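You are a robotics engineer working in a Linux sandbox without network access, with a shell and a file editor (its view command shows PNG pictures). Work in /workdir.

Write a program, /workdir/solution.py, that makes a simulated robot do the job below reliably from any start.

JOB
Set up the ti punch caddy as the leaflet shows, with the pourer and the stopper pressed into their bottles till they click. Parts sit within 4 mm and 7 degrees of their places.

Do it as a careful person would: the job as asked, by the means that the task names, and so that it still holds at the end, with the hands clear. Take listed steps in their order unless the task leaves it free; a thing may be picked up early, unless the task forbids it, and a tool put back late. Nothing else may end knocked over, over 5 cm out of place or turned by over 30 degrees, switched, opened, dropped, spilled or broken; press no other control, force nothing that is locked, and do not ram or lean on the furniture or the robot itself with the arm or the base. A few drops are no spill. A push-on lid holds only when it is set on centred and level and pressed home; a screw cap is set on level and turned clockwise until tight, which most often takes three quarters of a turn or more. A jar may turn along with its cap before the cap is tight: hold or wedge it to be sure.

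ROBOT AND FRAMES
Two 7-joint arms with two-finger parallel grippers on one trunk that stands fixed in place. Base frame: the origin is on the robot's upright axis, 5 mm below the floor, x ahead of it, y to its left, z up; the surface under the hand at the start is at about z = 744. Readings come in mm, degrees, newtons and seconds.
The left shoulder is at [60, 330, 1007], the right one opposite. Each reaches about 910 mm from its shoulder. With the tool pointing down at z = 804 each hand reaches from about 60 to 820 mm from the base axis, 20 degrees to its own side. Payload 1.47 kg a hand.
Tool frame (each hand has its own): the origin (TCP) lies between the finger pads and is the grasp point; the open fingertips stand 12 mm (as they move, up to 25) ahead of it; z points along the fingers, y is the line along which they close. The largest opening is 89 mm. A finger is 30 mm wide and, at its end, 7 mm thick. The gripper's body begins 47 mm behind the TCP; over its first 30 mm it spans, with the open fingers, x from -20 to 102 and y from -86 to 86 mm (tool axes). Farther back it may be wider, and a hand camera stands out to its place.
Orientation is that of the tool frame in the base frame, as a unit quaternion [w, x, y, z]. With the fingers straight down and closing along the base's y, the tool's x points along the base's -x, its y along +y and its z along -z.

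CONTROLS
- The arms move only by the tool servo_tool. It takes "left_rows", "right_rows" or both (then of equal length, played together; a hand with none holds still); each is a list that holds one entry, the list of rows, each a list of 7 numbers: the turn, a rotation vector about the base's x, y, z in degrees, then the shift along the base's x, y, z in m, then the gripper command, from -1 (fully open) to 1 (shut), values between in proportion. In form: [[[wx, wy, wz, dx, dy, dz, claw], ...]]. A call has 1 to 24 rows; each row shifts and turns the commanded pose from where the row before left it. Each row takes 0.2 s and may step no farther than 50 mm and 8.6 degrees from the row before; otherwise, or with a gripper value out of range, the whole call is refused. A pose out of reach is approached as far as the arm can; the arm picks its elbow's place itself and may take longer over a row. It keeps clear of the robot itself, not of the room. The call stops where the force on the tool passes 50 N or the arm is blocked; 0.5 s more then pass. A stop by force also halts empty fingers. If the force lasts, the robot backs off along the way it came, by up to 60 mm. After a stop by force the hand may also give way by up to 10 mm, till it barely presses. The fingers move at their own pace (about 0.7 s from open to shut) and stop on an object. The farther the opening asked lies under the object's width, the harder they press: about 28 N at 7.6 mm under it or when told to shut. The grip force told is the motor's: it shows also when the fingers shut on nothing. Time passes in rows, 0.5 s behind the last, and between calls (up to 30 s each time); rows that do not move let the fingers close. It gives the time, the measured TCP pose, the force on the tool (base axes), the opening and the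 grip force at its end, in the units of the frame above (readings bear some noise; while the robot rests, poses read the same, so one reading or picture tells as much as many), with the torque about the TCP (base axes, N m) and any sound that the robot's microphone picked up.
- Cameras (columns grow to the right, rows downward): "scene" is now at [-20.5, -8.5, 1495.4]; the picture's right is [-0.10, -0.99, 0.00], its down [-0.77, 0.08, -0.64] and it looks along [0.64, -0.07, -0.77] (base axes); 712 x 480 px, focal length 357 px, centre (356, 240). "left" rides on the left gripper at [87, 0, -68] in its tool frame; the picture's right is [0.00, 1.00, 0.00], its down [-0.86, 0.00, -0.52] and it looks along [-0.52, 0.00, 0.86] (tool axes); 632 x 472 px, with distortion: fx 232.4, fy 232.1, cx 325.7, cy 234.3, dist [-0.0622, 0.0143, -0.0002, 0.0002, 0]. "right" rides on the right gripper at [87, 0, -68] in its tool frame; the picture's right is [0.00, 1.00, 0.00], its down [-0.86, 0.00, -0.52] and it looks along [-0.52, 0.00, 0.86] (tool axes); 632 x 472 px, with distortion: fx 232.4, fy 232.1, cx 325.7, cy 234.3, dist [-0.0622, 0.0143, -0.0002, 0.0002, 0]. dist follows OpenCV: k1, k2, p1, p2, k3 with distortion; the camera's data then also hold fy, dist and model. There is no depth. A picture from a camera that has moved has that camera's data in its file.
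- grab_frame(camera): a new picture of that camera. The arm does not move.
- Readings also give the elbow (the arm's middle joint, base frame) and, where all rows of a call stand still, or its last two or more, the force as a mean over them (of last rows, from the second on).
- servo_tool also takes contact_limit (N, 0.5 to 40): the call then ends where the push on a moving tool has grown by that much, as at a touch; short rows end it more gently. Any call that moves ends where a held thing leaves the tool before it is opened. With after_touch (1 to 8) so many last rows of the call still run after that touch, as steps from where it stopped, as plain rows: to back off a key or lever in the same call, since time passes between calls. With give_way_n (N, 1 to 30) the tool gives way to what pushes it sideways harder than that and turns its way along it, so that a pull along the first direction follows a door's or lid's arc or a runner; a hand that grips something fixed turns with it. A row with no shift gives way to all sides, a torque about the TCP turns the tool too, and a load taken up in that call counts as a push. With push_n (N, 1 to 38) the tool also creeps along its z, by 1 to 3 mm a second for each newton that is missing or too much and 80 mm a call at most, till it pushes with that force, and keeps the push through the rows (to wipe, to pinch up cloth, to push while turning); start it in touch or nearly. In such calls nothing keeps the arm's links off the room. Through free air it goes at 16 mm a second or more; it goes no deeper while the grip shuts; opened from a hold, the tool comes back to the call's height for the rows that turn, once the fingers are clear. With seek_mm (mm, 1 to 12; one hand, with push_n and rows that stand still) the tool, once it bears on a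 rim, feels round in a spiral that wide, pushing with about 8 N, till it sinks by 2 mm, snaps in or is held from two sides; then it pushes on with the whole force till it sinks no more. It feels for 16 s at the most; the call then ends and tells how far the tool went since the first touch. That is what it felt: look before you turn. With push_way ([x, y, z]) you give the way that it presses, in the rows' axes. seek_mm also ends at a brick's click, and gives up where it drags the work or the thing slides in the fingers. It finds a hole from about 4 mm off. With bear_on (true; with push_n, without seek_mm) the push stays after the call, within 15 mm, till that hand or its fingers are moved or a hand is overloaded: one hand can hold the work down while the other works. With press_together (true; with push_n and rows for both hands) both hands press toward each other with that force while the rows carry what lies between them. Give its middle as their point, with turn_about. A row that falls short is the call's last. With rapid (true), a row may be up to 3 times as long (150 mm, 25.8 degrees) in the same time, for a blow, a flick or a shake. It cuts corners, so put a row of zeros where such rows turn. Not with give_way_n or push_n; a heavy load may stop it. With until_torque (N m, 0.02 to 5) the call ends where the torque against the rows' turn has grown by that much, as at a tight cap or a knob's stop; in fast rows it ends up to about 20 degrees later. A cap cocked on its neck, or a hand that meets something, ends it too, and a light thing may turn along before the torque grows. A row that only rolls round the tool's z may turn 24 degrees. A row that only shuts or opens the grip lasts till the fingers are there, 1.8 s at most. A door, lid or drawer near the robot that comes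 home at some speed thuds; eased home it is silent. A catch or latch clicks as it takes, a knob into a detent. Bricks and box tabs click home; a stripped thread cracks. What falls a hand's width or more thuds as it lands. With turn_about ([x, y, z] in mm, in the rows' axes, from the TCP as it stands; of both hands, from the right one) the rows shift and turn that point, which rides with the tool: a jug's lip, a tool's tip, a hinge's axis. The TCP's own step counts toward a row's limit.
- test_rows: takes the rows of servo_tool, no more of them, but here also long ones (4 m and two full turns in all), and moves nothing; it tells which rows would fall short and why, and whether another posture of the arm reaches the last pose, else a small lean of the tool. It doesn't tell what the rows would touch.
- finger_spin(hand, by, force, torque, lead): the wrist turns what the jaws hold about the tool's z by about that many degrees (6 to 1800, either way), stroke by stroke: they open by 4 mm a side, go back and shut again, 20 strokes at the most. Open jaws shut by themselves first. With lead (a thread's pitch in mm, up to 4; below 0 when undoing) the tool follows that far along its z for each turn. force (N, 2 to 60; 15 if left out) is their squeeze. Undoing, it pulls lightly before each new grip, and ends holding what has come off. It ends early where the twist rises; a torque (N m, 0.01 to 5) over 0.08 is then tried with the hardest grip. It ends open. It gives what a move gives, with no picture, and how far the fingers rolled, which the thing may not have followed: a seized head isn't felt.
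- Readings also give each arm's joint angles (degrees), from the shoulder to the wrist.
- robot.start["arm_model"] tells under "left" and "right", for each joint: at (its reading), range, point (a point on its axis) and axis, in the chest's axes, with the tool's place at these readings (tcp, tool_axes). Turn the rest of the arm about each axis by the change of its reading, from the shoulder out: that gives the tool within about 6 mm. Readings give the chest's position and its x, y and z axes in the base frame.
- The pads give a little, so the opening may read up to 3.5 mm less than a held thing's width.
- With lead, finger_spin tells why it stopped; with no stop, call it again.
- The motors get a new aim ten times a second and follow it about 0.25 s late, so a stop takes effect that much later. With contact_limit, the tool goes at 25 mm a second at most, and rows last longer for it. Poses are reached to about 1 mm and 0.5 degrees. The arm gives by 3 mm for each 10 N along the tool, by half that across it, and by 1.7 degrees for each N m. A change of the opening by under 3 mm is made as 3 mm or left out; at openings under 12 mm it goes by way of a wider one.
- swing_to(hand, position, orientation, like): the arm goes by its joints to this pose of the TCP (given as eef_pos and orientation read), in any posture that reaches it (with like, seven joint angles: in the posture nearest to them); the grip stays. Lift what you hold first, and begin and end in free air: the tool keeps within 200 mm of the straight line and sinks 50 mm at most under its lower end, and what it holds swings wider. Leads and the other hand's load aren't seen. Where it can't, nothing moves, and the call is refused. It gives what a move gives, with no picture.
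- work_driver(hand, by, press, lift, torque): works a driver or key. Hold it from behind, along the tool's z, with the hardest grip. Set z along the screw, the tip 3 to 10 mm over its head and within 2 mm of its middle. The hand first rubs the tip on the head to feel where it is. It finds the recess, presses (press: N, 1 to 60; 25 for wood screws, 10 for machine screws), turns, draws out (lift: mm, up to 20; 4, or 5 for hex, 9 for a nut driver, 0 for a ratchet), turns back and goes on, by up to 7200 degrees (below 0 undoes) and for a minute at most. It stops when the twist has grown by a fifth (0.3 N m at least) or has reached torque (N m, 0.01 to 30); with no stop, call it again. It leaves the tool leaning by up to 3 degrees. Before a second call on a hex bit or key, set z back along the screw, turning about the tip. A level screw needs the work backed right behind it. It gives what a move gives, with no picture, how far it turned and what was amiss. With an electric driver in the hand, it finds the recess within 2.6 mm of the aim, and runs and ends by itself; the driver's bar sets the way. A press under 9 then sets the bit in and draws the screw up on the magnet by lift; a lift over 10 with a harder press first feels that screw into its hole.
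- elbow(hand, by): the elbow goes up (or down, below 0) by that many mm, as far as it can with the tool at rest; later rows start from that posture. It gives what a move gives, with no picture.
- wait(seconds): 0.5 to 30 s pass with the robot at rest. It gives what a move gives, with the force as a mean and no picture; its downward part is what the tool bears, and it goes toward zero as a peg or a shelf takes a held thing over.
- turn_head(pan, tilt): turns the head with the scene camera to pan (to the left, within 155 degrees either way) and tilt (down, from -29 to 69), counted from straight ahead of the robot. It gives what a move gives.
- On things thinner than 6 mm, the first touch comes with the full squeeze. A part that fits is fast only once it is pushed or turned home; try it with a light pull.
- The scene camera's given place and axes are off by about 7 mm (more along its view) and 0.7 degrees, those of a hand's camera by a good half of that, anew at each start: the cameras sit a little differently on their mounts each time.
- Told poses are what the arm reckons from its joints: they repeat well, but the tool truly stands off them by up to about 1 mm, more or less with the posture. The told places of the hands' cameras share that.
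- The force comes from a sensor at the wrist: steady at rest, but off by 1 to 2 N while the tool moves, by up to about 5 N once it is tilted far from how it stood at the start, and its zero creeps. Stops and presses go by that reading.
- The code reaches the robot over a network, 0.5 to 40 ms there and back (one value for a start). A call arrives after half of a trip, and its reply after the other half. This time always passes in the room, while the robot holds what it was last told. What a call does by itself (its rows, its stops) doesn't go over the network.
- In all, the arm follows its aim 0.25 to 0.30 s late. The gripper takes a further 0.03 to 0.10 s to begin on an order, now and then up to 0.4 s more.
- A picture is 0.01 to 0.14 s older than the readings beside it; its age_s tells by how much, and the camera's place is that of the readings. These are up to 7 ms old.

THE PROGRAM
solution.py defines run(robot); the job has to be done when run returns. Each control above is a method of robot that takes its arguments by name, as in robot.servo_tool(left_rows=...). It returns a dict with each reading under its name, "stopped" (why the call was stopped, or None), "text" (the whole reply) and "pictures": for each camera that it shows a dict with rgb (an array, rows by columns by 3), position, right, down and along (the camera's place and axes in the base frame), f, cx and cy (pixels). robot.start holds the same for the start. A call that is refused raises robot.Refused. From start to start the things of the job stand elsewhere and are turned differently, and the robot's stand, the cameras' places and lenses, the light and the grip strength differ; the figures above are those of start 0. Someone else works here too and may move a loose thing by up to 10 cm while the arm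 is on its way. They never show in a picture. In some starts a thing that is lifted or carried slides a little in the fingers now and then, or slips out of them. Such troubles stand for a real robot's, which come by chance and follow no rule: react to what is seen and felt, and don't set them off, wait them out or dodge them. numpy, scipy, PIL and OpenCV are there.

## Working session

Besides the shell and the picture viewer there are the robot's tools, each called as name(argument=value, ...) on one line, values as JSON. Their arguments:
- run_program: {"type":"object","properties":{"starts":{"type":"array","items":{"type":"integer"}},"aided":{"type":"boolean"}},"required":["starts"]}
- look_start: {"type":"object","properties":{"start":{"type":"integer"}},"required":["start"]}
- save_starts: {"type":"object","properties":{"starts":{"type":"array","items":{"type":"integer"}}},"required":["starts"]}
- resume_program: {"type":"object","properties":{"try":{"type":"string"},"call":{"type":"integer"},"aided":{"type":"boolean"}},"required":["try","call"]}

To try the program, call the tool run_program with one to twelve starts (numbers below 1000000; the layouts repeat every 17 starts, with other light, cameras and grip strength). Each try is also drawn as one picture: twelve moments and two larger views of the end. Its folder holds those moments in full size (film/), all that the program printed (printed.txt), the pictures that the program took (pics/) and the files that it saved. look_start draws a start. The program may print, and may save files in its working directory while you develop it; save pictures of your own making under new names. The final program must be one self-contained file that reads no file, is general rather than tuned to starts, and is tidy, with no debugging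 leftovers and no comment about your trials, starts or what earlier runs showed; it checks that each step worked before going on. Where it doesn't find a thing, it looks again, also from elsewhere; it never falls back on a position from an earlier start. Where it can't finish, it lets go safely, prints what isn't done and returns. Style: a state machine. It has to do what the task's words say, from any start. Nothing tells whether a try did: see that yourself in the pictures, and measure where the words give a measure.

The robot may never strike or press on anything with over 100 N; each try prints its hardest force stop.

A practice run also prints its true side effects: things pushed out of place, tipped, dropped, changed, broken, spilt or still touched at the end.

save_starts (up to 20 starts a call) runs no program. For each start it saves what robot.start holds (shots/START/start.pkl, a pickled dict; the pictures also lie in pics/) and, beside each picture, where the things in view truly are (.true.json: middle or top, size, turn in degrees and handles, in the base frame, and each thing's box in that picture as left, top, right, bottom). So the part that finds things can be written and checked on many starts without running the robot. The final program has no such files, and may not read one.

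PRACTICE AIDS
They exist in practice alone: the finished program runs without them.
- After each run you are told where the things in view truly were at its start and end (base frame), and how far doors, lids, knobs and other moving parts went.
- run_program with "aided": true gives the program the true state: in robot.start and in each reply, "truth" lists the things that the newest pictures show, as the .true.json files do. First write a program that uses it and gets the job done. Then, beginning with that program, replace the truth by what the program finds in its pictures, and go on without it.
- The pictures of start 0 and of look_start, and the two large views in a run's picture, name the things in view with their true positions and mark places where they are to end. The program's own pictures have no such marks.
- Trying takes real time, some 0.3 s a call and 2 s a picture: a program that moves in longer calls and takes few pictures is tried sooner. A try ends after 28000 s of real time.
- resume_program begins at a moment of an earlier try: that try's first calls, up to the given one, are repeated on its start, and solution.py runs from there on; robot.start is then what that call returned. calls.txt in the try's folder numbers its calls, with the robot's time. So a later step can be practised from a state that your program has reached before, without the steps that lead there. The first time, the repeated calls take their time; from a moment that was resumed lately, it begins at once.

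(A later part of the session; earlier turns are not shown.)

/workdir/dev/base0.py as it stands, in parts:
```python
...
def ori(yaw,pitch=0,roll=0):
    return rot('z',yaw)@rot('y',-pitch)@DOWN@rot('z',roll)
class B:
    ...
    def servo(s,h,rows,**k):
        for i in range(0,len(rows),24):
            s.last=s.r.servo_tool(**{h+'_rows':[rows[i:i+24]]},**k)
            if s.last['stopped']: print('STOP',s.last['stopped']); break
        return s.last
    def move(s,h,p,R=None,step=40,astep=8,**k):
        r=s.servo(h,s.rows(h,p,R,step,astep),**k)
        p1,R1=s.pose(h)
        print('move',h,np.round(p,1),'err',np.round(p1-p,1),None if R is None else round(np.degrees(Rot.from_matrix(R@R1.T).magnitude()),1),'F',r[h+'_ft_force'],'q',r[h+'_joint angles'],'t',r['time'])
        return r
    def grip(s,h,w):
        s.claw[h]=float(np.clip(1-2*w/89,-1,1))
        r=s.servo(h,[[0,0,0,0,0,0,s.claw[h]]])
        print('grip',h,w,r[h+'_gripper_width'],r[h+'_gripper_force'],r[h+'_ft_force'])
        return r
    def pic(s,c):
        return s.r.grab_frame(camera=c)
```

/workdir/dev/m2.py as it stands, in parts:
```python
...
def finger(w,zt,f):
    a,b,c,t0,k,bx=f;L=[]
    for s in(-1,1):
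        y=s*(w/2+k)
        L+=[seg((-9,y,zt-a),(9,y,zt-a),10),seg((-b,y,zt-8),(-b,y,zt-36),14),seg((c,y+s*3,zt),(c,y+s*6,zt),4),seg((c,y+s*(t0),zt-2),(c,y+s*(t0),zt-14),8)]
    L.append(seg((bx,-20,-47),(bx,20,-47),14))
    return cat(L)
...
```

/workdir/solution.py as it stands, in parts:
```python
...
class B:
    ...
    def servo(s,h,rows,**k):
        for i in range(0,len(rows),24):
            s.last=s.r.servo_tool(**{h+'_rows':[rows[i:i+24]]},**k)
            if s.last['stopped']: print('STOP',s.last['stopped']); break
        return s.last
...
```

View /tmp/a.png

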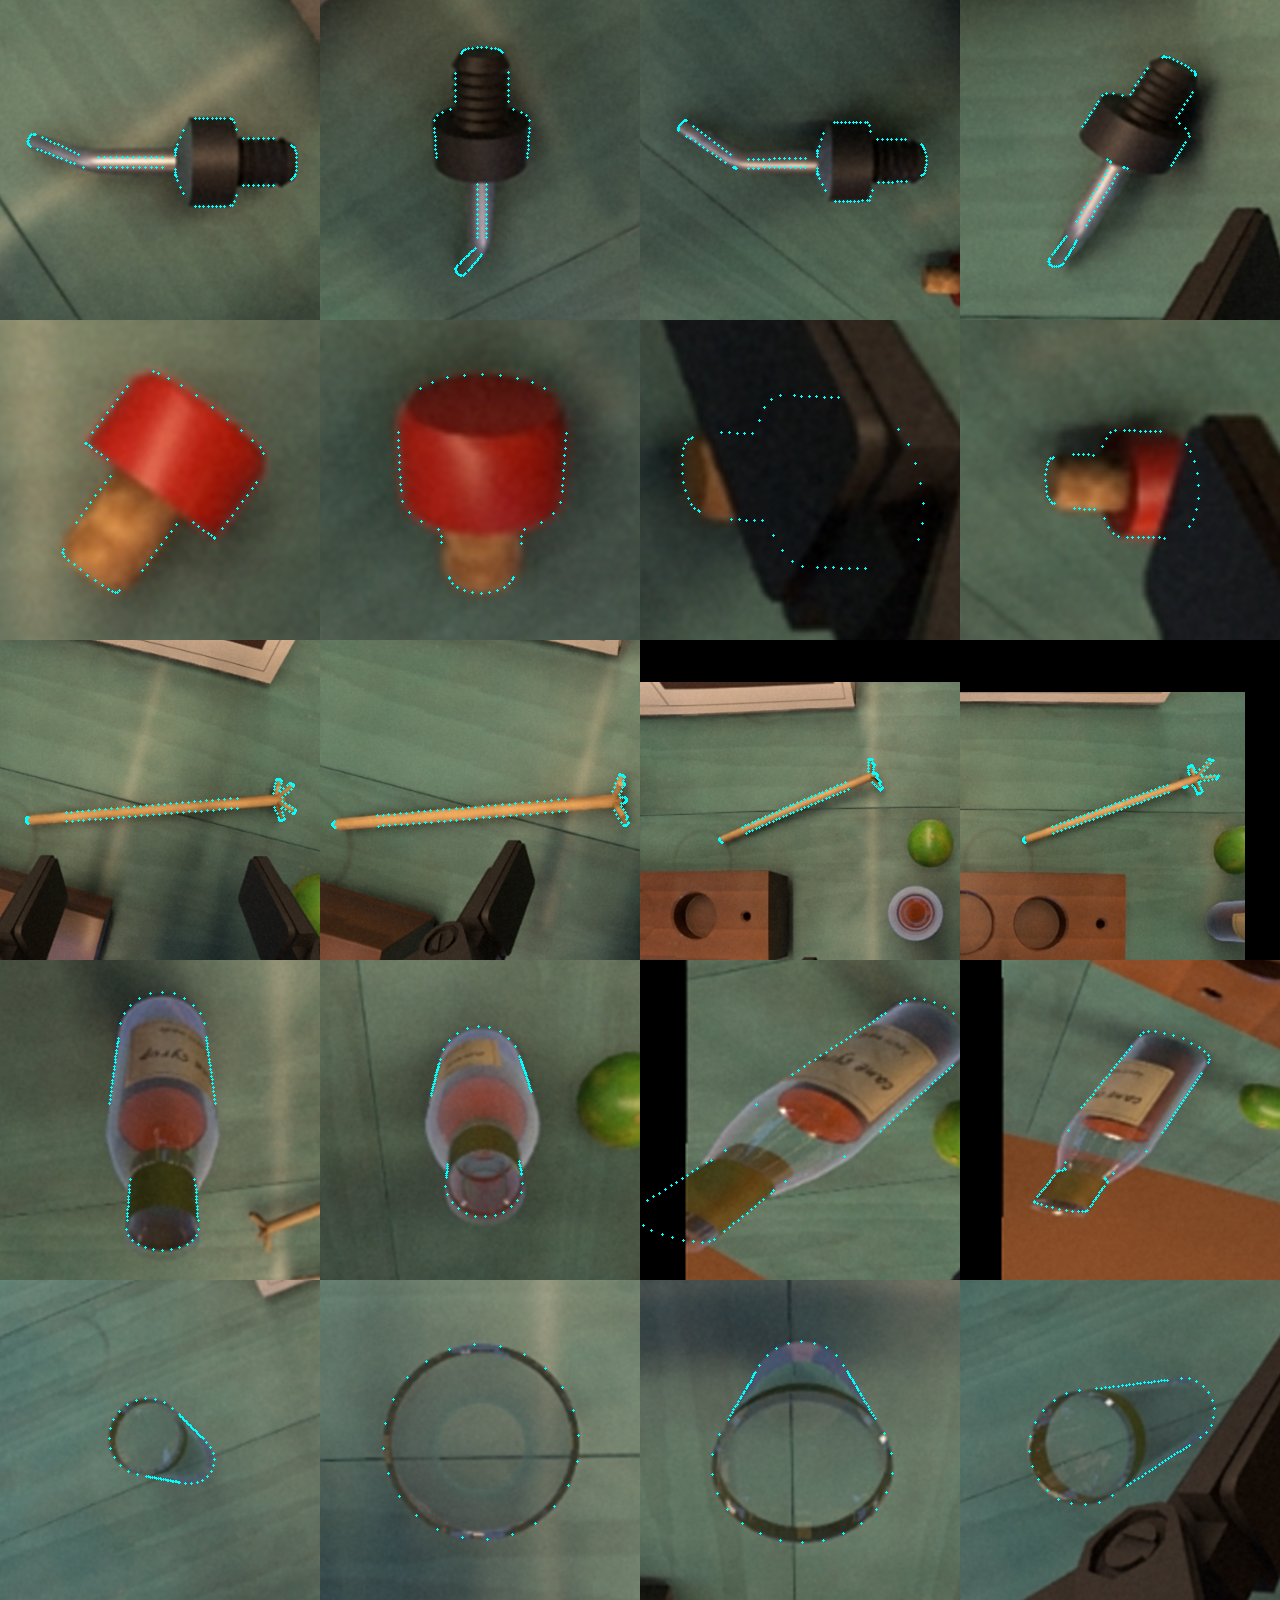

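```bash
cd /workdir
cat dev/base0.py > solution.py; cat >> solution.py <<'E'
def short(r,h):
    print('   >>',r['stopped'],'|',r[h+'_eef_pos'],r[h+'_ft_force'],r[h+'_wrist_torque'],r[h+'_gripper_width'],r['time'],{k:v for k,v in r.items() if not(k.startswith(('left','right','chest','head')) or k in('text','time','stopped','truth','pictures'))})
def tr(b,h,*names):
    r=b.pic(h)
    print('   TRUTH',[(t['name'],t['centre'],t['yaw'],t['tilt'],t['foot_top_z']) for t in r['truth'] if any(n in t['name'] for n in names)])
def run(robot):
    b=B(robot)
    b.move('left',[400,330,1100],ori(0,0,-90)); b.move('left',[400,330,1100],ori(0,0,-179))
    b.move('right',[400,-300,1050],ori(0,0,90)); b.move('right',[400,-300,1050],ori(0,0,179))
    h='right'
    for w in (89,0):
        b.grip(h,w); b.move(h,[400,-300,743+(12 if w else 25)+8],ori(0,0,180))
        short(b.servo(h,[[0,0,0,0,0,-.0007,b.claw[h]]]*24,contact_limit=4),h); short(robot.wait(seconds=.5),h)
        b.move(h,[400,-300,800])
    b.move(h,[400,-300,950])
    h='left'; R=ori(-25,25,180)
    b.grip(h,50); b.move(h,[769.3,55.8,990],R); b.move(h,[769.3,55.8,914],R,step=20); b.move(h,[769.3,55.8,914],R); short(b.grip(h,0),h); tr(b,h,'rum b')
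    short(b.move(h,[769.3,55.8,975],R,step=20),h); b.move(h,[639,129.3,975],R,step=20); b.move(h,[639,129.3,958],R,step=10);b.move(h,[639,129.3,958],R); tr(b,h,'rum b','caddy')
    short(b.servo(h,[[0,0,0,0,0,-.0015,1]]*24,contact_limit=4),h); tr(b,h,'rum b','caddy')
    short(b.servo(h,[[0,0,0,0,0,0,1]]*2,push_n=8,seek_mm=4,push_way=[0,0,-1]),h); tr(b,h,'rum b','caddy')
    b.grip(h,50); b.move(h,[637,129,1000]); tr(b,h,'rum b','caddy'); b.move(h,[400,330,1100],ori(0,0,180))
    h='right'
    u=np.array([np.cos(np.radians(147.4)),np.sin(np.radians(147.4)),0]); c=np.array([472,-85.9,756])+u*6
    R=ori(147.4,0,180); b.grip(h,50)
    p=c+u*7+[0,0,14]
    b.move(h,p+[0,0,150],ori(70,0,180)); b.move(h,p+[0,0,60],R); b.move(h,p,R,step=15); b.move(h,p,R); short(b.grip(h,0),h); tr(b,h,'pourer')
    b.move(h,p+[0,0,200],R); tr(b,h,'pourer')
    b.move(h,[450,-100,1000],ori(39,0,180)); R=ori(39,90,180); b.move(h,[600,100,1000],R); tr(b,h,'pourer')
E
```

```text
(no output)
```

run_program(starts=[6], aided=true)

```text
start 6: the program ran to its end; ended at 90 s after 46 calls; force stops 0; side effects: punch pourer is still touched; picture: runs/007_start6/film.png
truly, at the start (base frame, mm): punch caddy middle [637.0, 8.0, 762.0], turned -90.0 degrees; small rum bottle middle [770.0, 56.0, 828.0], turned -57.0 degrees; small syrup bottle middle [641.0, -301.0, 805.0], turned -129.0 degrees; serving lime middle [719.0, -318.0, 755.0], turned -92.0 degrees; small punch glass middle [756.0, 297.0, 778.0], turned 176.0 degrees; forked swizzle stick middle [756.0, -170.0, 751.0], turned -70.0 degrees; rum pourer middle [454.0, -74.0, 755.0], turned -123.0 degrees; syrup stopper middle [471.0, -178.0, 755.0], turned 143.0 degrees; drying block middle [543.0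, 0.0, 758.0], turned -89.0 degrees
truly, at the end (base frame, mm): punch caddy middle [637.0, 8.0, 762.0], turned -90.0 degrees; small rum bottle middle [637.0, 131.0, 842.0], turned -54.0 degrees; small syrup bottle middle [641.0, -301.0, 805.0], turned -129.0 degrees; serving lime middle [719.0, -318.0, 755.0], turned -92.0 degrees; small punch glass middle [756.0, 297.0, 778.0], turned 176.0 degrees; forked swizzle stick middle [756.0, -170.0, 751.0], turned -70.0 degrees; rum pourer middle [612.0, 109.0, 1009.0], turned -173.0 degrees; syrup stopper middle [471.0, -178.0, 755.0], turned 143.0 degrees; drying block middle [543.0, 0.0, 758.0], turned -89.0 degrees; leaflet middle [967.0, -19.0, 875.0], turned -89.0 degrees
much as was asked; the commanded pose now lies on the row's line, as far along as the tool got | [639.0, 129.4, 947.2] [-0.2, 0.3, -3.3] [0.01, 0.04, 0.0] 24.8 46.1 {'stopped in row 10 (left hand)': "the force on the tool changed by as much as was asked; the commanded pose now lies on the row's line, as far along as the tool got"}
   TRUTH [('punch caddy', [637.0, 8.0, 762.0], -90.0, 0, [743.0, 781.0]), ('small rum bottle', [639.0, 130.0, 861.0], -57.0, 1, [776.0, 946.0])]
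   >> None | [639.3, 128.6, 928.3] [-1.0, -0.2, 4.9] [-0.02, 0.03, 0.0] 24.8 64.7 {'the left tool went since the first touch': [-0.4, -0.7, 0.2]}
   TRUTH [('punch caddy', [637.0, 8.0, 762.0], -90.0, 0, [743.0, 781.0]), ('small rum bottle', [639.0, 130.0, 842.0], -54.0, 1, [756.0, 928.0])]
grip left 50 50.4 0.1 [0.3, -0.2, 0.1]
move left [ 637  129 1000] err [-1.   0.8 -5.2] None F [0.2, 0.3, 0.5] q [12.1, 9.6, 6.9, 110.0, 2.3, 35.4, -6.7] t 67.6
   TRUTH [('punch caddy', [637.0, 8.0, 762.0], -90.0, 0, [743.0, 781.0]), ('small rum bottle', [637.0, 131.0, 842.0], -54.0, 0, [757.0, 927.0])]
move left [ 400  330 1100] err [ 0.5 -1.  -0.8] 0.1 F [-0.1, 0.3, -0.3] q [2.6, -26.2, -1.8, 120.3, -0.8, 86.0, 1.0] t 70.2
grip right 50 49.9 0.1 [-0.2, 0.3, 0.1]
move right [461.  -78.9 920. ] err [ 0.7  0.3 -0.6] 0.2 F [-0.1, -0.1, 0.4] q [56.7, 4.1, -25.0, 120.7, 1.8, 55.6, -39.2] t 73.8
move right [461.  -78.9 830. ] err [-0.4 -0.1  0.6] 0.5 F [-0.3, 0.2, -0.1] q [51.4, 12.9, -19.7, 126.1, 6.4, 42.3, -120.1] t 76.3
move right [461.  -78.9 770. ] err [-0.7 -0.5  0.2] 0.2 F [-0.1, 0.4, 0.1] q [49.0, 20.5, -16.6, 128.1, 10.8, 32.5, -123.2] t 77.9
move right [461.  -78.9 770. ] err [ 0.1 -0.6  0.3] 0.2 F [-0.3, 0.0, 0.4] q [48.9, 20.6, -16.6, 127.9, 10.9, 32.6, -123.2] t 78.6
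grip right 0 25.6 27.7 [-0.2, 0.0, 0.3]
   >> None | [461.0, -79.0, 770.4] [-0.2, 0.0, 0.3] [-0.02, -0.04, -0.01] 25.6 79.8 {}
   TRUTH [('rum pourer', [454.0, -74.0, 755.0], -123.0, 90, [736.0, 773.0])]
move right [461.  -78.9 970. ] err [-0.2 -0.5 -1.1] 0.2 F [-0.3, 0.5, 0.2] q [49.4, 0.7, -17.4, 115.9, 0.1, 63.5, -115.3] t 81.4
   TRUTH [('rum pourer', [454.0, -74.0, 954.0], -123.0, 90, [935.0, 972.0])]
move right [ 450 -100 1000] err [0.3 0.4 0.2] 0.2 F [-0.1, 0.0, -0.3] q [44.6, -4.5, -13.6, 116.4, -1.3, 67.8, -7.5] t 84.8
move right [ 600  100 1000] err [-0.2  0.2 -0.5] 0.2 F [-0.7, 2.0, -0.1] q [-6.2, 62.2, 63.6, 115.4, -1.1, -64.1, -51.9] t 89.7
   TRUTH [('rum pourer', [612.0, 109.0, 1009.0], -173.0, 0, [969.0, 1048.0])]
```

```bash
cd /workdir; sed -n 5,34p runs/007_start6/printed.txt | sed "s/{'stopped.*//; s/the force on the tool changed.*got//" | cut -c1-200; python3 -c "
from PIL import Image;import glob
f=sorted(glob.glob('runs/007_start6/pics/*.png'));print(f)
im=Image.new('RGB',(632*2,472*2))
for k,i in enumerate([4,6,8,10]): im.paste(Image.open(f[i]),((k%2)*632,(k//2)*472))
im.save('/tmp/a.png')"
```

```text
grip right 89 88.8 0.1 [0.2, 0.1, 0.4]
move right [ 400 -300  763] err [-0.5 -0.5  0.8] 0.4 F [-0.4, 0.2, 0.2] q [42.2, 2.6, -36.5, 155.5, 4.9, 22.5, 1.3] t 14.8
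STOP stopped in row 14 (right hand): 
   >> stopped in row 14 (right hand):  | [400.3, -300.4, 755.1] [0.2, 0.3, 0.8] [-0.07, -0.01, 0.02] 88.8 18.1 
   >> None | [400.2, -300.3, 755.1] [0.1, 0.1, 0.8] [-0.06, -0.02, 0.01] 88.8 19.2 {}
move right [ 400 -300  800] err [-0.2  0.1 -0.4] None F [-0.2, 0.0, -0.1] q [40.8, -6.5, -37.0, 155.1, -7.3, 30.1, 10.3] t 20.1
grip right 0 0.0 22.2 [0.0, -0.2, -0.1]
move right [ 400 -300  776] err [-0.7  0.4 -0.3] 0.4 F [-0.2, 0.3, 0.8] q [42.2, -0.5, -37.2, 155.4, -1.2, 25.2, 5.8] t 22.6
STOP stopped in row 15 (right hand): 
   >> stopped in row 15 (right hand):  | [399.6, -299.8, 766.8] [-0.6, 0.3, 0.0] [-0.05, -0.09, 0.01] 0.0 26.0 
   >> None | [399.6, -299.9, 766.9] [-0.8, 0.0, 0.1] [0.0, -0.11, 0.0] 0.0 27.1 {}
move right [ 400 -300  800] err [-0.5 -0.3 -0.1] None F [-0.3, 0.4, 0.0] q [40.9, -6.5, -37.0, 155.0, -8.1, 30.4, 10.7] t 27.8
move right [ 400 -300  950] err [0.2 0.3 0.5] None F [-0.3, 0.3, 0.4] q [37.3, -27.9, -29.1, 142.9, -15.0, 62.6, 17.8] t 29.2
grip left 50 49.9 0.0 [0.0, 0.0, 0.0]
move left [769.3  55.8 990. ] err [0.9 0.4 1.4] 0.2 F [0.5, -0.3, 0.2] q [17.6, 42.5, 5.1, 61.3, -2.2, 51.2, -3.4] t 34.1
move left [769.3  55.8 914. ] err [-0.2 -0.7 -0.5] 0.1 F [-0.2, 0.1, 0.0] q [17.6, 44.9, 5.0, 69.9, -2.4, 40.3, -3.2] t 36.2
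move left [769.3  55.8 914. ] err [ 0.1 -0.7  0.1] 0.3 F [-0.6, 0.5, -0.1] q [17.5, 45.3, 5.1, 69.0, -2.3, 41.3, -3.3] t 37.0
grip left 0 24.8 27.7 [-0.4, 0.7, 0.1]
   >> None | [769.5, 55.2, 913.8] [-0.4, 0.7, 0.1] [-0.08, -0.06, 0.0] 24.8 38.1 {}
   TRUTH [('small rum bottle', [770.0, 56.0, 828.0], -57.0, 0, [743.0, 913.0])]
move left [769.3  55.8 975. ] err [-0.8 -0.4 -0.6] 0.1 F [0.1, -0.4, -3.4] q [17.6, 42.4, 5.2, 64.1, -2.3, 48.6, -3.2] t 39.5
   >> None | [768.5, 55.4, 974.4] [0.1, -0.4, -3.4] [0.05, 0.01, 0.02] 24.8 39.5 {}
move left [639.  129.3 975. ] err [-0.6 -0.1  0.5] 0.1 F [0.4, -0.1, -3.3] q [11.9, 11.2, 7.0, 111.1, 2.4, 32.8, -8.3] t 41.9
move left [639.  129.3 958. ] err [ 0.5  0.2 -0.9] 0.1 F [0.3, 0.0, -3.1] q [11.9, 12.7, 7.0, 112.3, 2.4, 30.2, -8.4] t 42.8
move left [639.  129.3 958. ] err [0.  0.1 1.2] 0.1 F [0.2, -0.2, -3.1] q [12.0, 12.4, 7.0, 112.4, 2.4, 30.3, -8.4] t 43.6
   TRUTH [('punch caddy', [637.0, 8.0, 762.0], -90.0, 0, [743.0, 781.0]), ('small rum bottle', [640.0, 130.0, 873.0], -57.0, 1, [787.0, 958.0])]
STOP stopped in row 10 (left hand): 
   >> stopped in row 10 (left hand):  | [639.0, 129.4, 947.2] [-0.2, 0.3, -3.3] [0.01, 0.04, 0.0] 24.8 46.1 
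   TRUTH [('punch caddy', [637.0, 8.0, 762.0], -90.0, 0, [743.0, 781.0]), ('small rum bottle', [639.0, 130.0, 861.0], -57.0, 1, [776.0, 946.0])]
   >> None | [639.3, 128.6, 928.3] [-1.0, -0.2, 4.9] [-0.02, 0.03, 0.0] 24.8 64.7 {'the left tool went since the first touch': [-0.4, -0.7, 0.2]}
['runs/007_start6/pics/000_left.png', 'runs/007_start6/pics/000_right.png', 'runs/007_start6/pics/000_scene.png', 'runs/007_start6/pics/026_left.png', 'runs/007_start6/pics/032_left.png', 'runs/007_start6/pics/035_left.png', 'runs/007_start6/pics/038_left.png', 'runs/007_start6/pics/041_left.png', 'runs/007_start6/pics/051_right.png', 'runs/007_start6/pics/054_right.png', 'runs/007_start6/pics/058_right.png']
```

View /tmp/a.png

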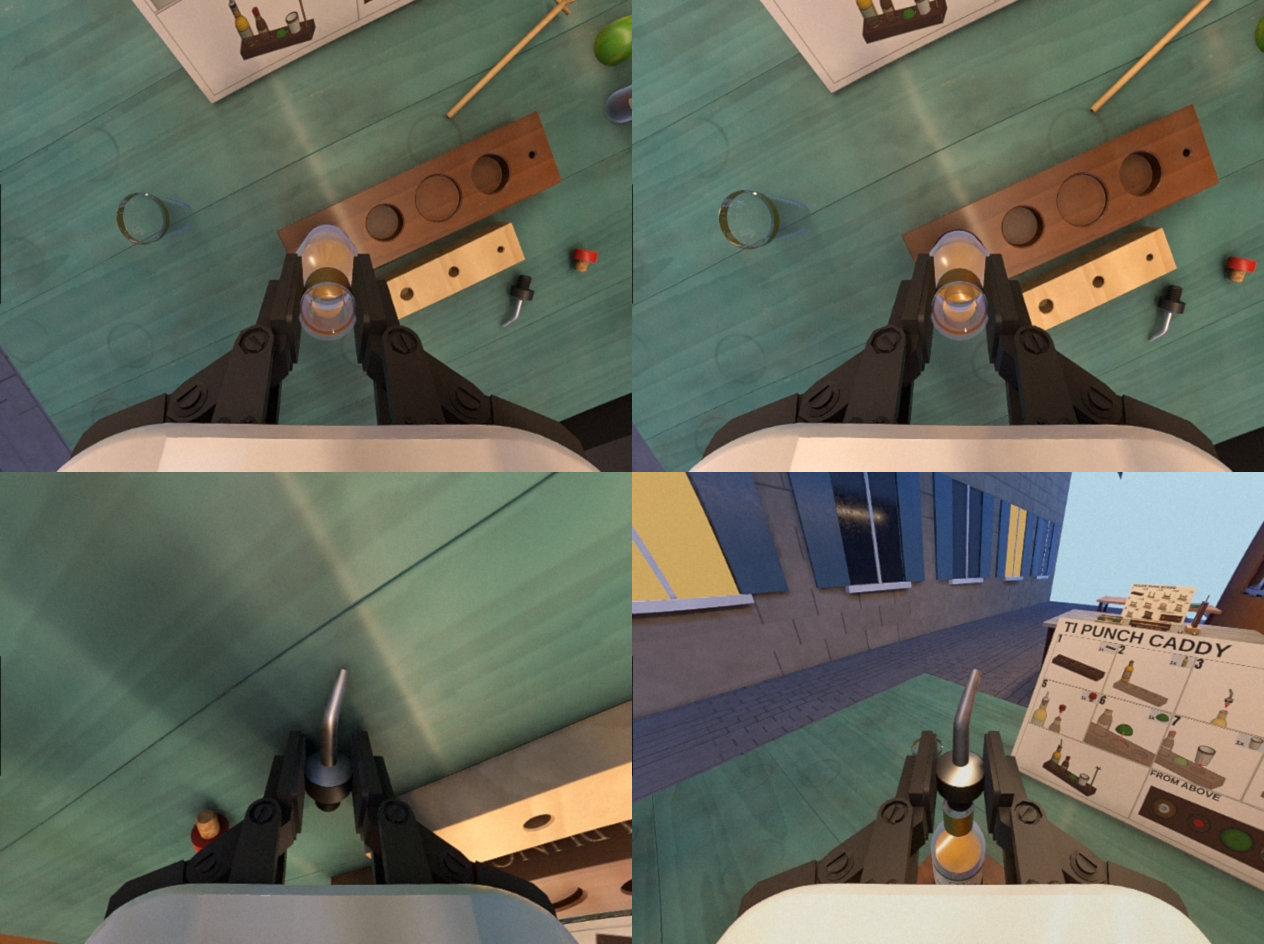

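```bash
cd /workdir; python3 - <<'E'
s=open('solution.py').read()
s=s[:s.index('def run(robot)')]
s=s.replace("r['stopped'],'|'","(r['stopped'] or '')[:60],'|'").replace("('left','right','chest','head')","('left','right','chest','head','stopped')").replace("print('STOP',s.last['stopped']); break","break")
open('dev/base1.py','w').write(s)
s+='''def run(robot):
    b=B(robot); h='right'; b.claw[h]=1; R=ori(39,90,180)
    p=np.array([637-11.2+1.5,130.6-8.7,927+30.5+3])
    b.move(h,p+[0,0,20],R); b.move(h,p,R,step=10); b.move(h,p,R); tr(b,h,'rum')
    for i in range(15):
        r=b.servo(h,[[0,0,0,0,0,-.001,1]]*2+[[0,0,0,0,0,0,1]]*2); short(r,h)
        if i%4==3: tr(b,h,'rum')
        if r[h+'_ft_force'][2]>4: break
    tr(b,h,'rum'); b.grip(h,45); tr(b,h,'rum'); b.grip(h,0)
    for i in range(10):
        r=b.servo(h,[[0,0,0,0,0,-.001,1]]*2+[[0,0,0,0,0,0,1]]*2); short(r,h)
        if r[h+'_ft_force'][2]>38: break
    tr(b,h,'rum'); b.grip(h,45); tr(b,h,'rum')
'''
open('solution.py','w').write(s)
E
```

```text
(no output)
```

resume_program(try="runs/007_start6", call=45, aided=true)

```text
start 6: the program ran to its end; ended at 127 s after 34 calls; force stops 0; side effects: none; picture: runs/008_start6/film.png
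truly, at the start (base frame, mm): punch caddy middle [637.0, 8.0, 762.0], turned -90.0 degrees; small rum bottle middle [770.0, 56.0, 828.0], turned -57.0 degrees; small syrup bottle middle [641.0, -301.0, 805.0], turned -129.0 degrees; serving lime middle [719.0, -318.0, 755.0], turned -92.0 degrees; small punch glass middle [756.0, 297.0, 778.0], turned 176.0 degrees; forked swizzle stick middle [756.0, -170.0, 751.0], turned -70.0 degrees; rum pourer middle [454.0, -74.0, 755.0], turned -123.0 degrees; syrup stopper middle [471.0, -178.0, 755.0], turned 143.0 degrees; drying block middle [543.0, 0.0, 758.0], turned -89.0 degrees
truly, at the end (base frame, mm): punch caddy middle [637.0, 8.0, 762.0], turned -90.0 degrees; small rum bottle middle [637.0, 131.0, 842.0], turned -55.0 degrees; small syrup bottle middle [641.0, -301.0, 805.0], turned -129.0 degrees; serving lime middle [719.0, -318.0, 755.0], turned -92.0 degrees; small punch glass middle [756.0, 297.0, 778.0], turned 176.0 degrees; forked swizzle stick middle [756.0, -170.0, 751.0], turned -70.0 degrees; rum pourer middle [638.0, 131.0, 950.0], turned -176.0 degrees; syrup stopper middle [471.0, -178.0, 755.0], turned 143.0 degrees; drying block middle [543.0, 0.0, 758.0], turned -89.0 degrees; leaflet middle [967.0, -19.0, 875.0], turned -89.0 degrees
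>>  | [627.6, 121.3, 952.1] [-1.2, 2.0, -0.6] [-0.03, -0.02, -0.27] 25.6 98.6 {}
   TRUTH [('small rum bottle', [638.0, 131.0, 842.0], -54.0, 1, [756.0, 927.0]), ('rum pourer', [640.0, 131.0, 961.0], -173.0, 0, [921.0, 1001.0])]
   >>  | [627.3, 121.6, 950.3] [-1.0, 1.8, -0.3] [-0.04, 0.01, -0.22] 25.6 100.0 {}
   >>  | [627.0, 121.3, 948.2] [-1.2, 2.0, -0.3] [-0.04, 0.02, -0.26] 25.6 101.4 {}
   >>  | [627.0, 121.1, 947.1] [-0.9, 2.0, -0.3] [-0.04, 0.02, -0.23] 25.6 102.7 {}
   >>  | [626.5, 121.5, 944.9] [-1.0, 2.0, -0.5] [-0.03, 0.01, -0.25] 25.6 104.1 {}
   TRUTH [('small rum bottle', [637.0, 131.0, 842.0], -54.0, 0, [757.0, 927.0]), ('rum pourer', [639.0, 131.0, 954.0], -173.0, 0, [914.0, 994.0])]
   >>  | [626.8, 121.3, 942.9] [-1.1, 2.1, 0.0] [-0.08, 0.05, -0.26] 25.6 105.5 {}
   >>  | [627.2, 121.7, 941.5] [-1.5, 2.0, 2.3] [0.01, 0.01, -0.25] 25.6 106.9 {}
   >>  | [626.7, 122.0, 941.2] [-1.6, 1.8, 4.3] [0.05, 0.0, -0.22] 25.6 108.2 {}
   TRUTH [('small rum bottle', [637.0, 131.0, 842.0], -54.0, 0, [757.0, 927.0]), ('rum pourer', [639.0, 131.0, 950.0], -173.0, 1, [910.0, 990.0])]
grip right 45 45.1 0.1 [-0.3, 1.9, -0.3]
   TRUTH [('small rum bottle', [637.0, 131.0, 842.0], -54.0, 0, [757.0, 927.0]), ('rum pourer', [638.0, 131.0, 950.0], -175.0, 0, [910.0, 989.0])]
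grip right 0 25.2 27.8 [-0.7, 2.1, -0.5]
   >>  | [626.9, 122.4, 941.0] [-1.8, 1.3, 5.6] [0.0, 0.01, -0.2] 25.2 112.6 {}
   >>  | [627.0, 122.5, 940.9] [-2.3, 1.0, 7.7] [0.04, -0.03, -0.17] 25.2 114.0 {}
   >>  | [627.2, 122.4, 940.9] [-2.9, 1.1, 10.3] [0.06, 0.0, -0.17] 25.2 115.3 {}
   >>  | [626.9, 122.5, 940.9] [-3.1, 0.8, 12.7] [0.07, -0.01, -0.16] 25.2 116.7 {}
   >>  | [626.8, 122.6, 940.8] [-3.5, 0.5, 14.7] [0.1, -0.04, -0.2] 25.2 118.0 {}
   >>  | [626.4, 122.4, 940.9] [-3.8, 0.3, 17.1] [0.14, -0.03, -0.22] 25.2 119.4 {}
   >>  | [626.7, 122.5, 940.9] [-4.2, 0.2, 18.3] [0.15, -0.02, -0.2] 25.2 120.8 {}
   >>  | [626.6, 122.7, 940.8] [-4.1, -0.4, 21.8] [0.19, -0.02, -0.16] 25.2 122.1 {}
   >>  | [627.1, 122.8, 940.6] [-4.4, 0.0, 23.1] [0.22, -0.01, -0.19] 25.2 123.5 {}
   >>  | [627.2, 123.0, 940.5] [-4.7, -0.1, 26.5] [0.26, -0.01, -0.19] 25.2 124.9 {}
   TRUTH [('small rum bottle', [638.0, 132.0, 842.0], -55.0, 0, [757.0, 927.0]), ('rum pourer', [639.0, 132.0, 950.0], -175.0, 1, [909.0, 990.0])]
grip right 45 45.1 0.1 [-1.0, 2.0, 0.0]
   TRUTH [('small rum bottle', [637.0, 131.0, 842.0], -55.0, 0, [757.0, 927.0]), ('rum pourer', [638.0, 131.0, 950.0], -176.0, 0, [910.0, 989.0])]
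```

```bash
cd /workdir; grep -ci "click\|sound" runs/008_start6/printed.txt; tail -4 runs/008_start6/calls.txt; cat dev/base1.py > solution.py; cat >> solution.py <<'E'
def run(robot):
    b=B(robot); h='right'; b.grip(h,0)
    for i in range(12):
        r=b.servo(h,[[0,0,0,0,0,-.0015,1]]*2+[[0,0,0,0,0,0,1]]*2); short(r,h)
        if r[h+'_ft_force'][2]>40: break
    print([l for l in r['text'].split('\n') if not l.startswith(('left','right_','chest'))])
    tr(b,h,'rum'); b.grip(h,45); tr(b,h,'rum'); b.grip(h,0)
    for i in range(3):
        r=b.servo(h,[[0,0,0,0,0,.001,1]]*2+[[0,0,0,0,0,0,1]]*2); short(r,h)
    tr(b,h,'rum')
E
```

```text
0
76 124.9 s servo_tool
77 124.9 s grab_frame
78 126.5 s servo_tool
79 126.6 s grab_frame
```

resume_program(try="runs/008_start6", call=79, aided=true)

```text
start 6: the program ran to its end; ended at 151 s after 21 calls; force stops 0; side effects: punch rum is still touched; picture: runs/009_start6/film.png
truly, at the start (base frame, mm): punch caddy middle [637.0, 8.0, 762.0], turned -90.0 degrees; small rum bottle middle [770.0, 56.0, 828.0], turned -57.0 degrees; small syrup bottle middle [641.0, -301.0, 805.0], turned -129.0 degrees; serving lime middle [719.0, -318.0, 755.0], turned -92.0 degrees; small punch glass middle [756.0, 297.0, 778.0], turned 176.0 degrees; forked swizzle stick middle [756.0, -170.0, 751.0], turned -70.0 degrees; rum pourer middle [454.0, -74.0, 755.0], turned -123.0 degrees; syrup stopper middle [471.0, -178.0, 755.0], turned 143.0 degrees; drying block middle [543.0, 0.0, 758.0], turned -89.0 degrees
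truly, at the end (base frame, mm): punch caddy middle [637.0, 8.0, 762.0], turned -90.0 degrees; small rum bottle middle [637.0, 131.0, 842.0], turned -55.0 degrees; small syrup bottle middle [641.0, -301.0, 805.0], turned -129.0 degrees; serving lime middle [719.0, -318.0, 755.0], turned -92.0 degrees; small punch glass middle [756.0, 297.0, 778.0], turned 176.0 degrees; forked swizzle stick middle [756.0, -170.0, 751.0], turned -70.0 degrees; rum pourer middle [638.0, 131.0, 948.0], turned -176.0 degrees; syrup stopper middle [471.0, -178.0, 755.0], turned 143.0 degrees; drying block middle [543.0, 0.0, 758.0], turned -89.0 degrees; leaflet middle [967.0, -19.0, 875.0], turned -89.0 degrees
grip right 0 25.2 27.9 [-1.0, 2.5, 0.4]
   >>  | [627.5, 123.9, 936.6] [-3.1, 2.5, 24.2] [0.19, -0.2, -0.24] 25.2 129.1 {'heard': 'snap'}
   >>  | [627.6, 124.0, 934.3] [-3.8, 2.1, 25.0] [0.15, -0.2, -0.25] 25.2 130.5 {}
   >>  | [627.6, 124.0, 934.1] [-4.5, 1.4, 28.1] [0.15, -0.14, -0.24] 25.2 131.8 {}
   >>  | [628.0, 124.1, 929.5] [-3.8, 1.7, 26.4] [0.13, -0.15, -0.28] 25.2 133.2 {}
   >>  | [628.0, 124.1, 929.3] [-4.8, 0.9, 29.7] [0.16, -0.17, -0.22] 25.2 134.6 {}
   >>  | [627.9, 124.1, 923.4] [-2.4, 2.6, 26.4] [0.23, -0.28, -0.24] 25.2 135.9 {}
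   >>  | [627.9, 124.1, 923.3] [-2.9, 1.8, 29.6] [0.14, -0.17, -0.25] 25.2 137.3 {}
   >>  | [628.4, 124.2, 917.7] [-2.6, 2.5, 26.7] [0.08, -0.08, -0.39] 25.2 138.6 {}
   >>  | [628.4, 124.2, 917.3] [-3.8, 1.6, 30.4] [0.12, -0.17, -0.3] 25.2 140.0 {}
   >>  | [628.1, 124.4, 909.9] [-1.3, 4.3, 24.1] [0.06, -0.1, -0.3] 24.4 141.4 {}
   >>  | [628.6, 124.4, 907.4] [-1.8, 4.3, 24.7] [0.16, -0.25, -0.21] 24.4 142.7 {}
   >>  | [628.5, 124.3, 903.9] [-1.7, 4.1, 25.3] [0.13, -0.2, -0.21] 24.4 144.1 {}
['time: 144.1', "right joints allow a turn about the tool's z of: [270.0, -270.0]", 'head pan, tilt: [-3.4, 49.1]']
   TRUTH [('small rum bottle', [637.0, 131.0, 842.0], -55.0, 0, [757.0, 927.0]), ('rum pourer', [638.0, 131.0, 948.0], -176.0, 0, [909.0, 988.0])]
grip right 45 45.1 0.0 [-0.9, 1.8, 0.0]
   TRUTH [('small rum bottle', [637.0, 131.0, 842.0], -55.0, 0, [757.0, 927.0]), ('rum pourer', [638.0, 131.0, 948.0], -176.0, 0, [909.0, 988.0])]
grip right 0 24.4 28.4 [-1.3, 1.7, -0.1]
   >>  | [628.6, 124.4, 903.5] [-1.4, 3.9, 22.5] [0.05, -0.1, -0.29] 24.4 148.1 {}
   >>  | [628.6, 124.3, 903.5] [-1.1, 4.1, 20.1] [0.16, -0.21, -0.11] 24.4 149.4 {}
   >>  | [628.5, 124.3, 903.5] [-0.6, 4.7, 17.5] [0.11, -0.19, -0.26] 24.4 150.8 {}
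   TRUTH [('small rum bottle', [637.0, 131.0, 842.0], -55.0, 0, [757.0, 927.0]), ('rum pourer', [638.0, 131.0, 948.0], -176.0, 0, [909.0, 988.0])]
```

```bash
cd /workdir
mkdir -p src; cat > src/10_base.py <<'E'
import itertools
from dataclasses import dataclass, field

import cv2
import numpy as np
from scipy.spatial.transform import Rotation

HANDS = ("left", "right")
UP = np.array([0.0, 0.0, 1.0])


# ---------------------------------------------------------------- geometry
# Lengths are in mm and angles in degrees. A pose is a 4 x 4 matrix.

def unit(v):
    v = np.asarray(v, float)
    return v / np.maximum(np.linalg.norm(v, axis=-1, keepdims=True), 1e-12)


def dot(a, b):
    return (a * b).sum(-1)


def wrap(angle, period=360.0):
    return (angle + period / 2) % period - period / 2


def shift(x=0.0, y=0.0, z=0.0):
    T = np.eye(4)
    T[:3, 3] = x, y, z
    return T


def turn(axis, angle):
    """The pose (or poses, for an array of angles) turned about "x", "y" or "z"."""
    a = np.radians(angle)
    i, j = {"x": (1, 2), "y": (2, 0), "z": (0, 1)}[axis]
    T = np.zeros(np.shape(a) + (4, 4)) + np.eye(4)
    T[..., i, i] = T[..., j, j] = np.cos(a)
    T[..., j, i] = np.sin(a)
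    T[..., i, j] = -np.sin(a)
    return T


def inv(T):
    return np.linalg.inv(T)


def apply(T, points):
    return np.asarray(points, float) @ T[:3, :3].T + T[:3, 3]


def nudged(T, step):
    """T shifted by step[:3] and turned about its own origin by step[3:], in outer axes."""
    out = T.copy()
    out[:3, :3] = cv2.Rodrigues(np.radians(np.asarray(step[3:], float)))[0] @ T[:3, :3]
    out[:3, 3] += step[:3]
    return out


def difference(A, B):
    """The step for which nudged(A, step) is B."""
    spin = Rotation.from_matrix(B[:3, :3] @ A[:3, :3].T).as_rotvec(degrees=True)
    return np.r_[B[:3, 3] - A[:3, 3], spin]


def heading(v):
    return float(np.degrees(np.arctan2(v[1], v[0])))


def lean(T):
    """How far the z axis of a pose is from upright."""
    return np.degrees(np.arccos(np.clip(T[..., 2, 2], -1, 1)))


def pointing(azimuth, tilt):
    """Tool attitude: fingers `tilt` from straight down toward `azimuth`, camera on top."""
    return turn("z", azimuth) @ turn("y", -tilt) @ turn("x", 180)


def ring(radius, z, count, x=0.0):
    a = np.arange(count) * 2 * np.pi / count
    return np.c_[x + radius * np.cos(a), radius * np.sin(a), np.full(count, float(z))]


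def line(a, b, count, trim=0.0):
    return np.asarray(a, float) + np.linspace(trim, 1 - trim, count)[:, None] * np.subtract(b, a)


E
cat > src/20_kin.py <<'E'
# -------------------------------------------------------------- kinematics

class Kinematics:
    """One arm. With all joints at zero it points straight up from its shoulder."""

    LINKS = np.array([[0, 0, 0], [0, 0, 0], [0, 0, 293], [52.5, 0, 0],
                      [-77.5, 0, 342.5], [0, 0, 0], [-76, 0, 97]])
    TOOL = shift(z=149.8) @ turn("z", 180)

    def __init__(self, model, chest):
        self.shoulder = np.add(chest, model["point"][0])
        self.signs = np.where(np.arange(7) % 2, 1.0, np.sign(model["axis"][0][2]))
        self.low, self.high = np.array(model["range"], float).T

    def frames(self, q):
        """Poses of the seven links and the tool, for postures q of shape (..., 7)."""
        q = np.asarray(q, float) * self.signs
        T, out = shift(*self.shoulder), []
        for k, link in enumerate(self.LINKS):
            T = T @ shift(*link) @ turn("zy"[k % 2], q[..., k])
            out.append(T)
        return np.stack(out + [T @ self.TOOL], axis=-3)

    def tool(self, q):
        return self.frames(q)[..., 7, :, :]

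    def slack(self, q):
        """Degrees left to the nearest joint stop."""
        return np.minimum(q - self.low, self.high - q).min(-1)

    def postures(self, T):
        """The elbow-up postures that put the tool at T, and how awkward each is."""
        upper, fore = self.LINKS[2] + self.LINKS[3], self.LINKS[4]
        a, b = np.linalg.norm(upper), np.linalg.norm(fore)
        rake_a, rake_b = np.arctan2(upper[0], upper[2]), np.arctan2(-fore[0], fore[2])
        q7 = np.tile(np.arange(-168.0, 169.0, 1.5), 2)
        side = np.repeat([1.0, -1.0], len(q7) // 2)
        F6 = T @ inv(self.TOOL) @ turn("z", -q7) @ shift(*-self.LINKS[6])
        span = F6[:, :3, 3] - self.shoulder
        d = np.linalg.norm(span, axis=1)
        with np.errstate(invalid="ignore", divide="ignore"):
            q4 = np.arccos((d * d - a * a - b * b) / (2 * a * b)) + rake_a + rake_b
            cone = np.arccos((d * d + b * b - a * a) / (2 * d * b)) + rake_b
            u, v = dot(span, F6[:, :3, 2]) / d, -dot(span, F6[:, :3, 0]) / d
            q6 = np.arctan2(v, u) + side * np.arccos(np.cos(cone) / np.hypot(u, v))
        ok = np.isfinite(q4 + q6)
        q4, q6, q7, span = np.degrees(q4[ok]), wrap(np.degrees(q6[ok])), q7[ok], span[ok]
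        F5 = (F6[ok] @ turn("y", -q6))[:, :3, :3]
        forearm = F5[:, :, 2]
        hinge = unit(np.cross(span, forearm))
        q5 = np.arctan2(dot(hinge, F5[:, :, 0]), dot(hinge, F5[:, :, 1]))
        F4 = np.stack([np.cross(hinge, forearm), hinge, forearm], axis=2)
        F3 = F4 @ turn("y", -q4)[:, :3, :3]
        s = np.where(F3[:, 2, 0] <= 0, 1.0, -1.0)
        q1 = np.arctan2(s * F3[:, 1, 2], s * F3[:, 0, 2])
        q2 = s * np.arccos(np.clip(F3[:, 2, 2], -1, 1))
        q3 = np.arctan2(s * F3[:, 2, 1], -s * F3[:, 2, 0])
        q = np.c_[np.degrees([q1, q2, q3]).T, q4, np.degrees(q5), q6, q7] * self.signs
        swivel = np.degrees(np.arccos(np.clip(dot(hinge, unit(np.cross(UP, span))), -1, 1)))
        slack = self.slack(q)
        awkward = ((swivel / 45) ** 2 + (q[:, 4] / 130) ** 2 + (q7 / 150) ** 2
                   + (np.maximum(25 - slack, 0) / 12) ** 2 + (np.maximum(50 - q4, 0) / 15) ** 2)
        ok = (slack > 6) & (swivel < 75) & (q4 < 158) & (q6 < 135)
        return q[ok], awkward[ok]

    def settle(self, q, T):
        """The posture nearest to q that puts the tool at T, or None."""
        q = np.array(q, float)
        scale = np.array([1, 1, 1, 4, 4, 4.0])
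        for _ in range(30):
            F = self.frames(q)
            error = difference(F[7], T) * scale
            if np.abs(error).max() < 0.1:
                return q if self.slack(q) > 3 else None
            axes = np.array([F[k, :3, 2 - k % 2] for k in range(7)]) * self.signs[:, None]
            J = (np.c_[np.radians(np.cross(axes, F[7, :3, 3] - F[:7, :3, 3])), axes] * scale).T
            step = J.T @ np.linalg.solve(J @ J.T + 0.003 * np.eye(6), error)
            q += step * min(1.0, 12 / np.abs(step).max())
        return None


E
cat src/10_base.py src/20_kin.py > solution.py; cat >> solution.py <<'E'
import pickle
def run(robot):
    np.set_printoptions(precision=1,suppress=True,linewidth=150)
    K={h:Kinematics(robot.start['arm_model'][h],robot.start['chest position']) for h in HANDS}
    st={'r':robot.start}; log=[]
    def pose(h):
        r=st['r'];q=r[h+'_orientation'];T=shift(*r[h+'_eef_pos']);T[:3,:3]=Rotation.from_quat(q[1:]+q[:1]).as_matrix();return T
    def swing(h,T=None,q=None,pick=None):
        if q is None:
            Q,c=K[h].postures(T); q=Q[np.argmin(c if pick is None else pick(Q,c))]
        T=K[h].tool(q)
        q0=np.array(st['r'][h+'_joint angles']); P=K[h].tool(line(q0,q,50))[:,:3,3]
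        sink=min(P[0,2],P[-1,2])-P[:,2].min(); dev=np.linalg.norm(P[:,None]-line(P[0],P[-1],50),axis=2).min(1).max()
        o=Rotation.from_matrix(T[:3,:3]).as_quat(); t0=st['r']['time']
        try: r=st['r']=robot.swing_to(hand=h,position=T[:3,3].tolist(),orientation=[o[3],*o[:3]],like=q.tolist())
        except robot.Refused as e: print('REFUSED sink %.0f dev %.0f'%(sink,dev),e); return
        print(h,'sink %.0f dev %.0f maxdq %.0f dt %.1f'%(sink,dev,abs(q-q0).max(),r['time']-t0),q,'dq',r[h+'_joint angles']-q,'err',difference(T,pose(h)),r['stopped'])
    def pic(h): log.append((h,{k:pose(k) for k in HANDS},{k:v for k,v in st['r'].items() if k!='pictures'},robot.grab_frame(camera=h)['pictures'][h]))
    swing('left',shift(350,350,1120)@pointing(0,10)); swing('right',shift(350,-350,1120)@pointing(0,10))
    swing('right',shift(650,-300,1120)@pointing(0,35))
    swing('right',shift(650,-300,1120)@pointing(0,35),pick=lambda Q,c:abs(Q[:,2]-40)+c)
    swing('right',shift(650,-300,1130)@pointing(0,35))
    swing('right',shift(650,-300,1140)@pointing(0,35))
    q=np.array([0,0,0,90,0,73,0.])
    for a in (30,35,38,42,55):
        swing('right',q=q); swing('right',q=q+[0,0,0,0,0,34-a,0]); swing('right',q=q+[0,0,0,0,0,34+a,0])
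    swing('right',shift(500,-200,1000)@pointing(0,0))
    swing('left',shift(480,60,1050)@pointing(-90,90)@turn('z',90)); pic('left')
    swing('right',shift(500,-200,1000)@pointing(-90,0)); pic('left')
    st['r']=robot.servo_tool(right_rows=[[[0,0,0,0,0,0,.45]]]); pic('left')
    swing('right',shift(560,-250,1050)@pointing(0,90)); pic('left'); pic('scene')
    pickle.dump(log,open('log.pkl','wb'))
E
python3 - <<'E'
import sys,pickle,time; sys.path.insert(0,'.')
from solution import *
d=pickle.load(open('shots/6/start.pkl','rb'))
for h in HANDS:
    K=Kinematics(d['arm_model'][h],d['chest position'])
    print(K.tool(d[h+'_joint angles'])[:3,3],d[h+'_eef_pos'])
    for T in (shift(600,0,900)@pointing(20,50),shift(480,60,1050)@pointing(-90,90)@turn('z',90)):
        t=time.time();Q,c=K.postures(T);t=time.time()-t
        if len(Q): print(len(Q),abs(K.tool(Q)-T).max(),t,Q[c.argmin()].round(),K.settle(Q[c.argmin()]+5,T).round())
E
```

```text
[ 438.217585    146.9355313  1061.08803441] [438.5, 146.4, 1061.5]
92 4.547473508864641e-13 0.0008788108825683594 [ 66.  28. -28. 107. -58.  37. 108.] [ 66.  28. -28. 107. -58.  37. 108.]
56 4.547473508864641e-13 0.0005688667297363281 [-22.  37.  30. 111. -98. -75. -54.] [-24.  38.  31. 111. -99. -74. -54.]
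[ 462.98172454 -203.44464541 1001.10568977] [463.5, -204.0, 1000.8]
268 6.821210263296962e-13 0.0005691051483154297 [ 62.  25. -26. 127.  23. -18.  -2.] [ 63.  25. -27. 127.  22. -18.  -1.]
```

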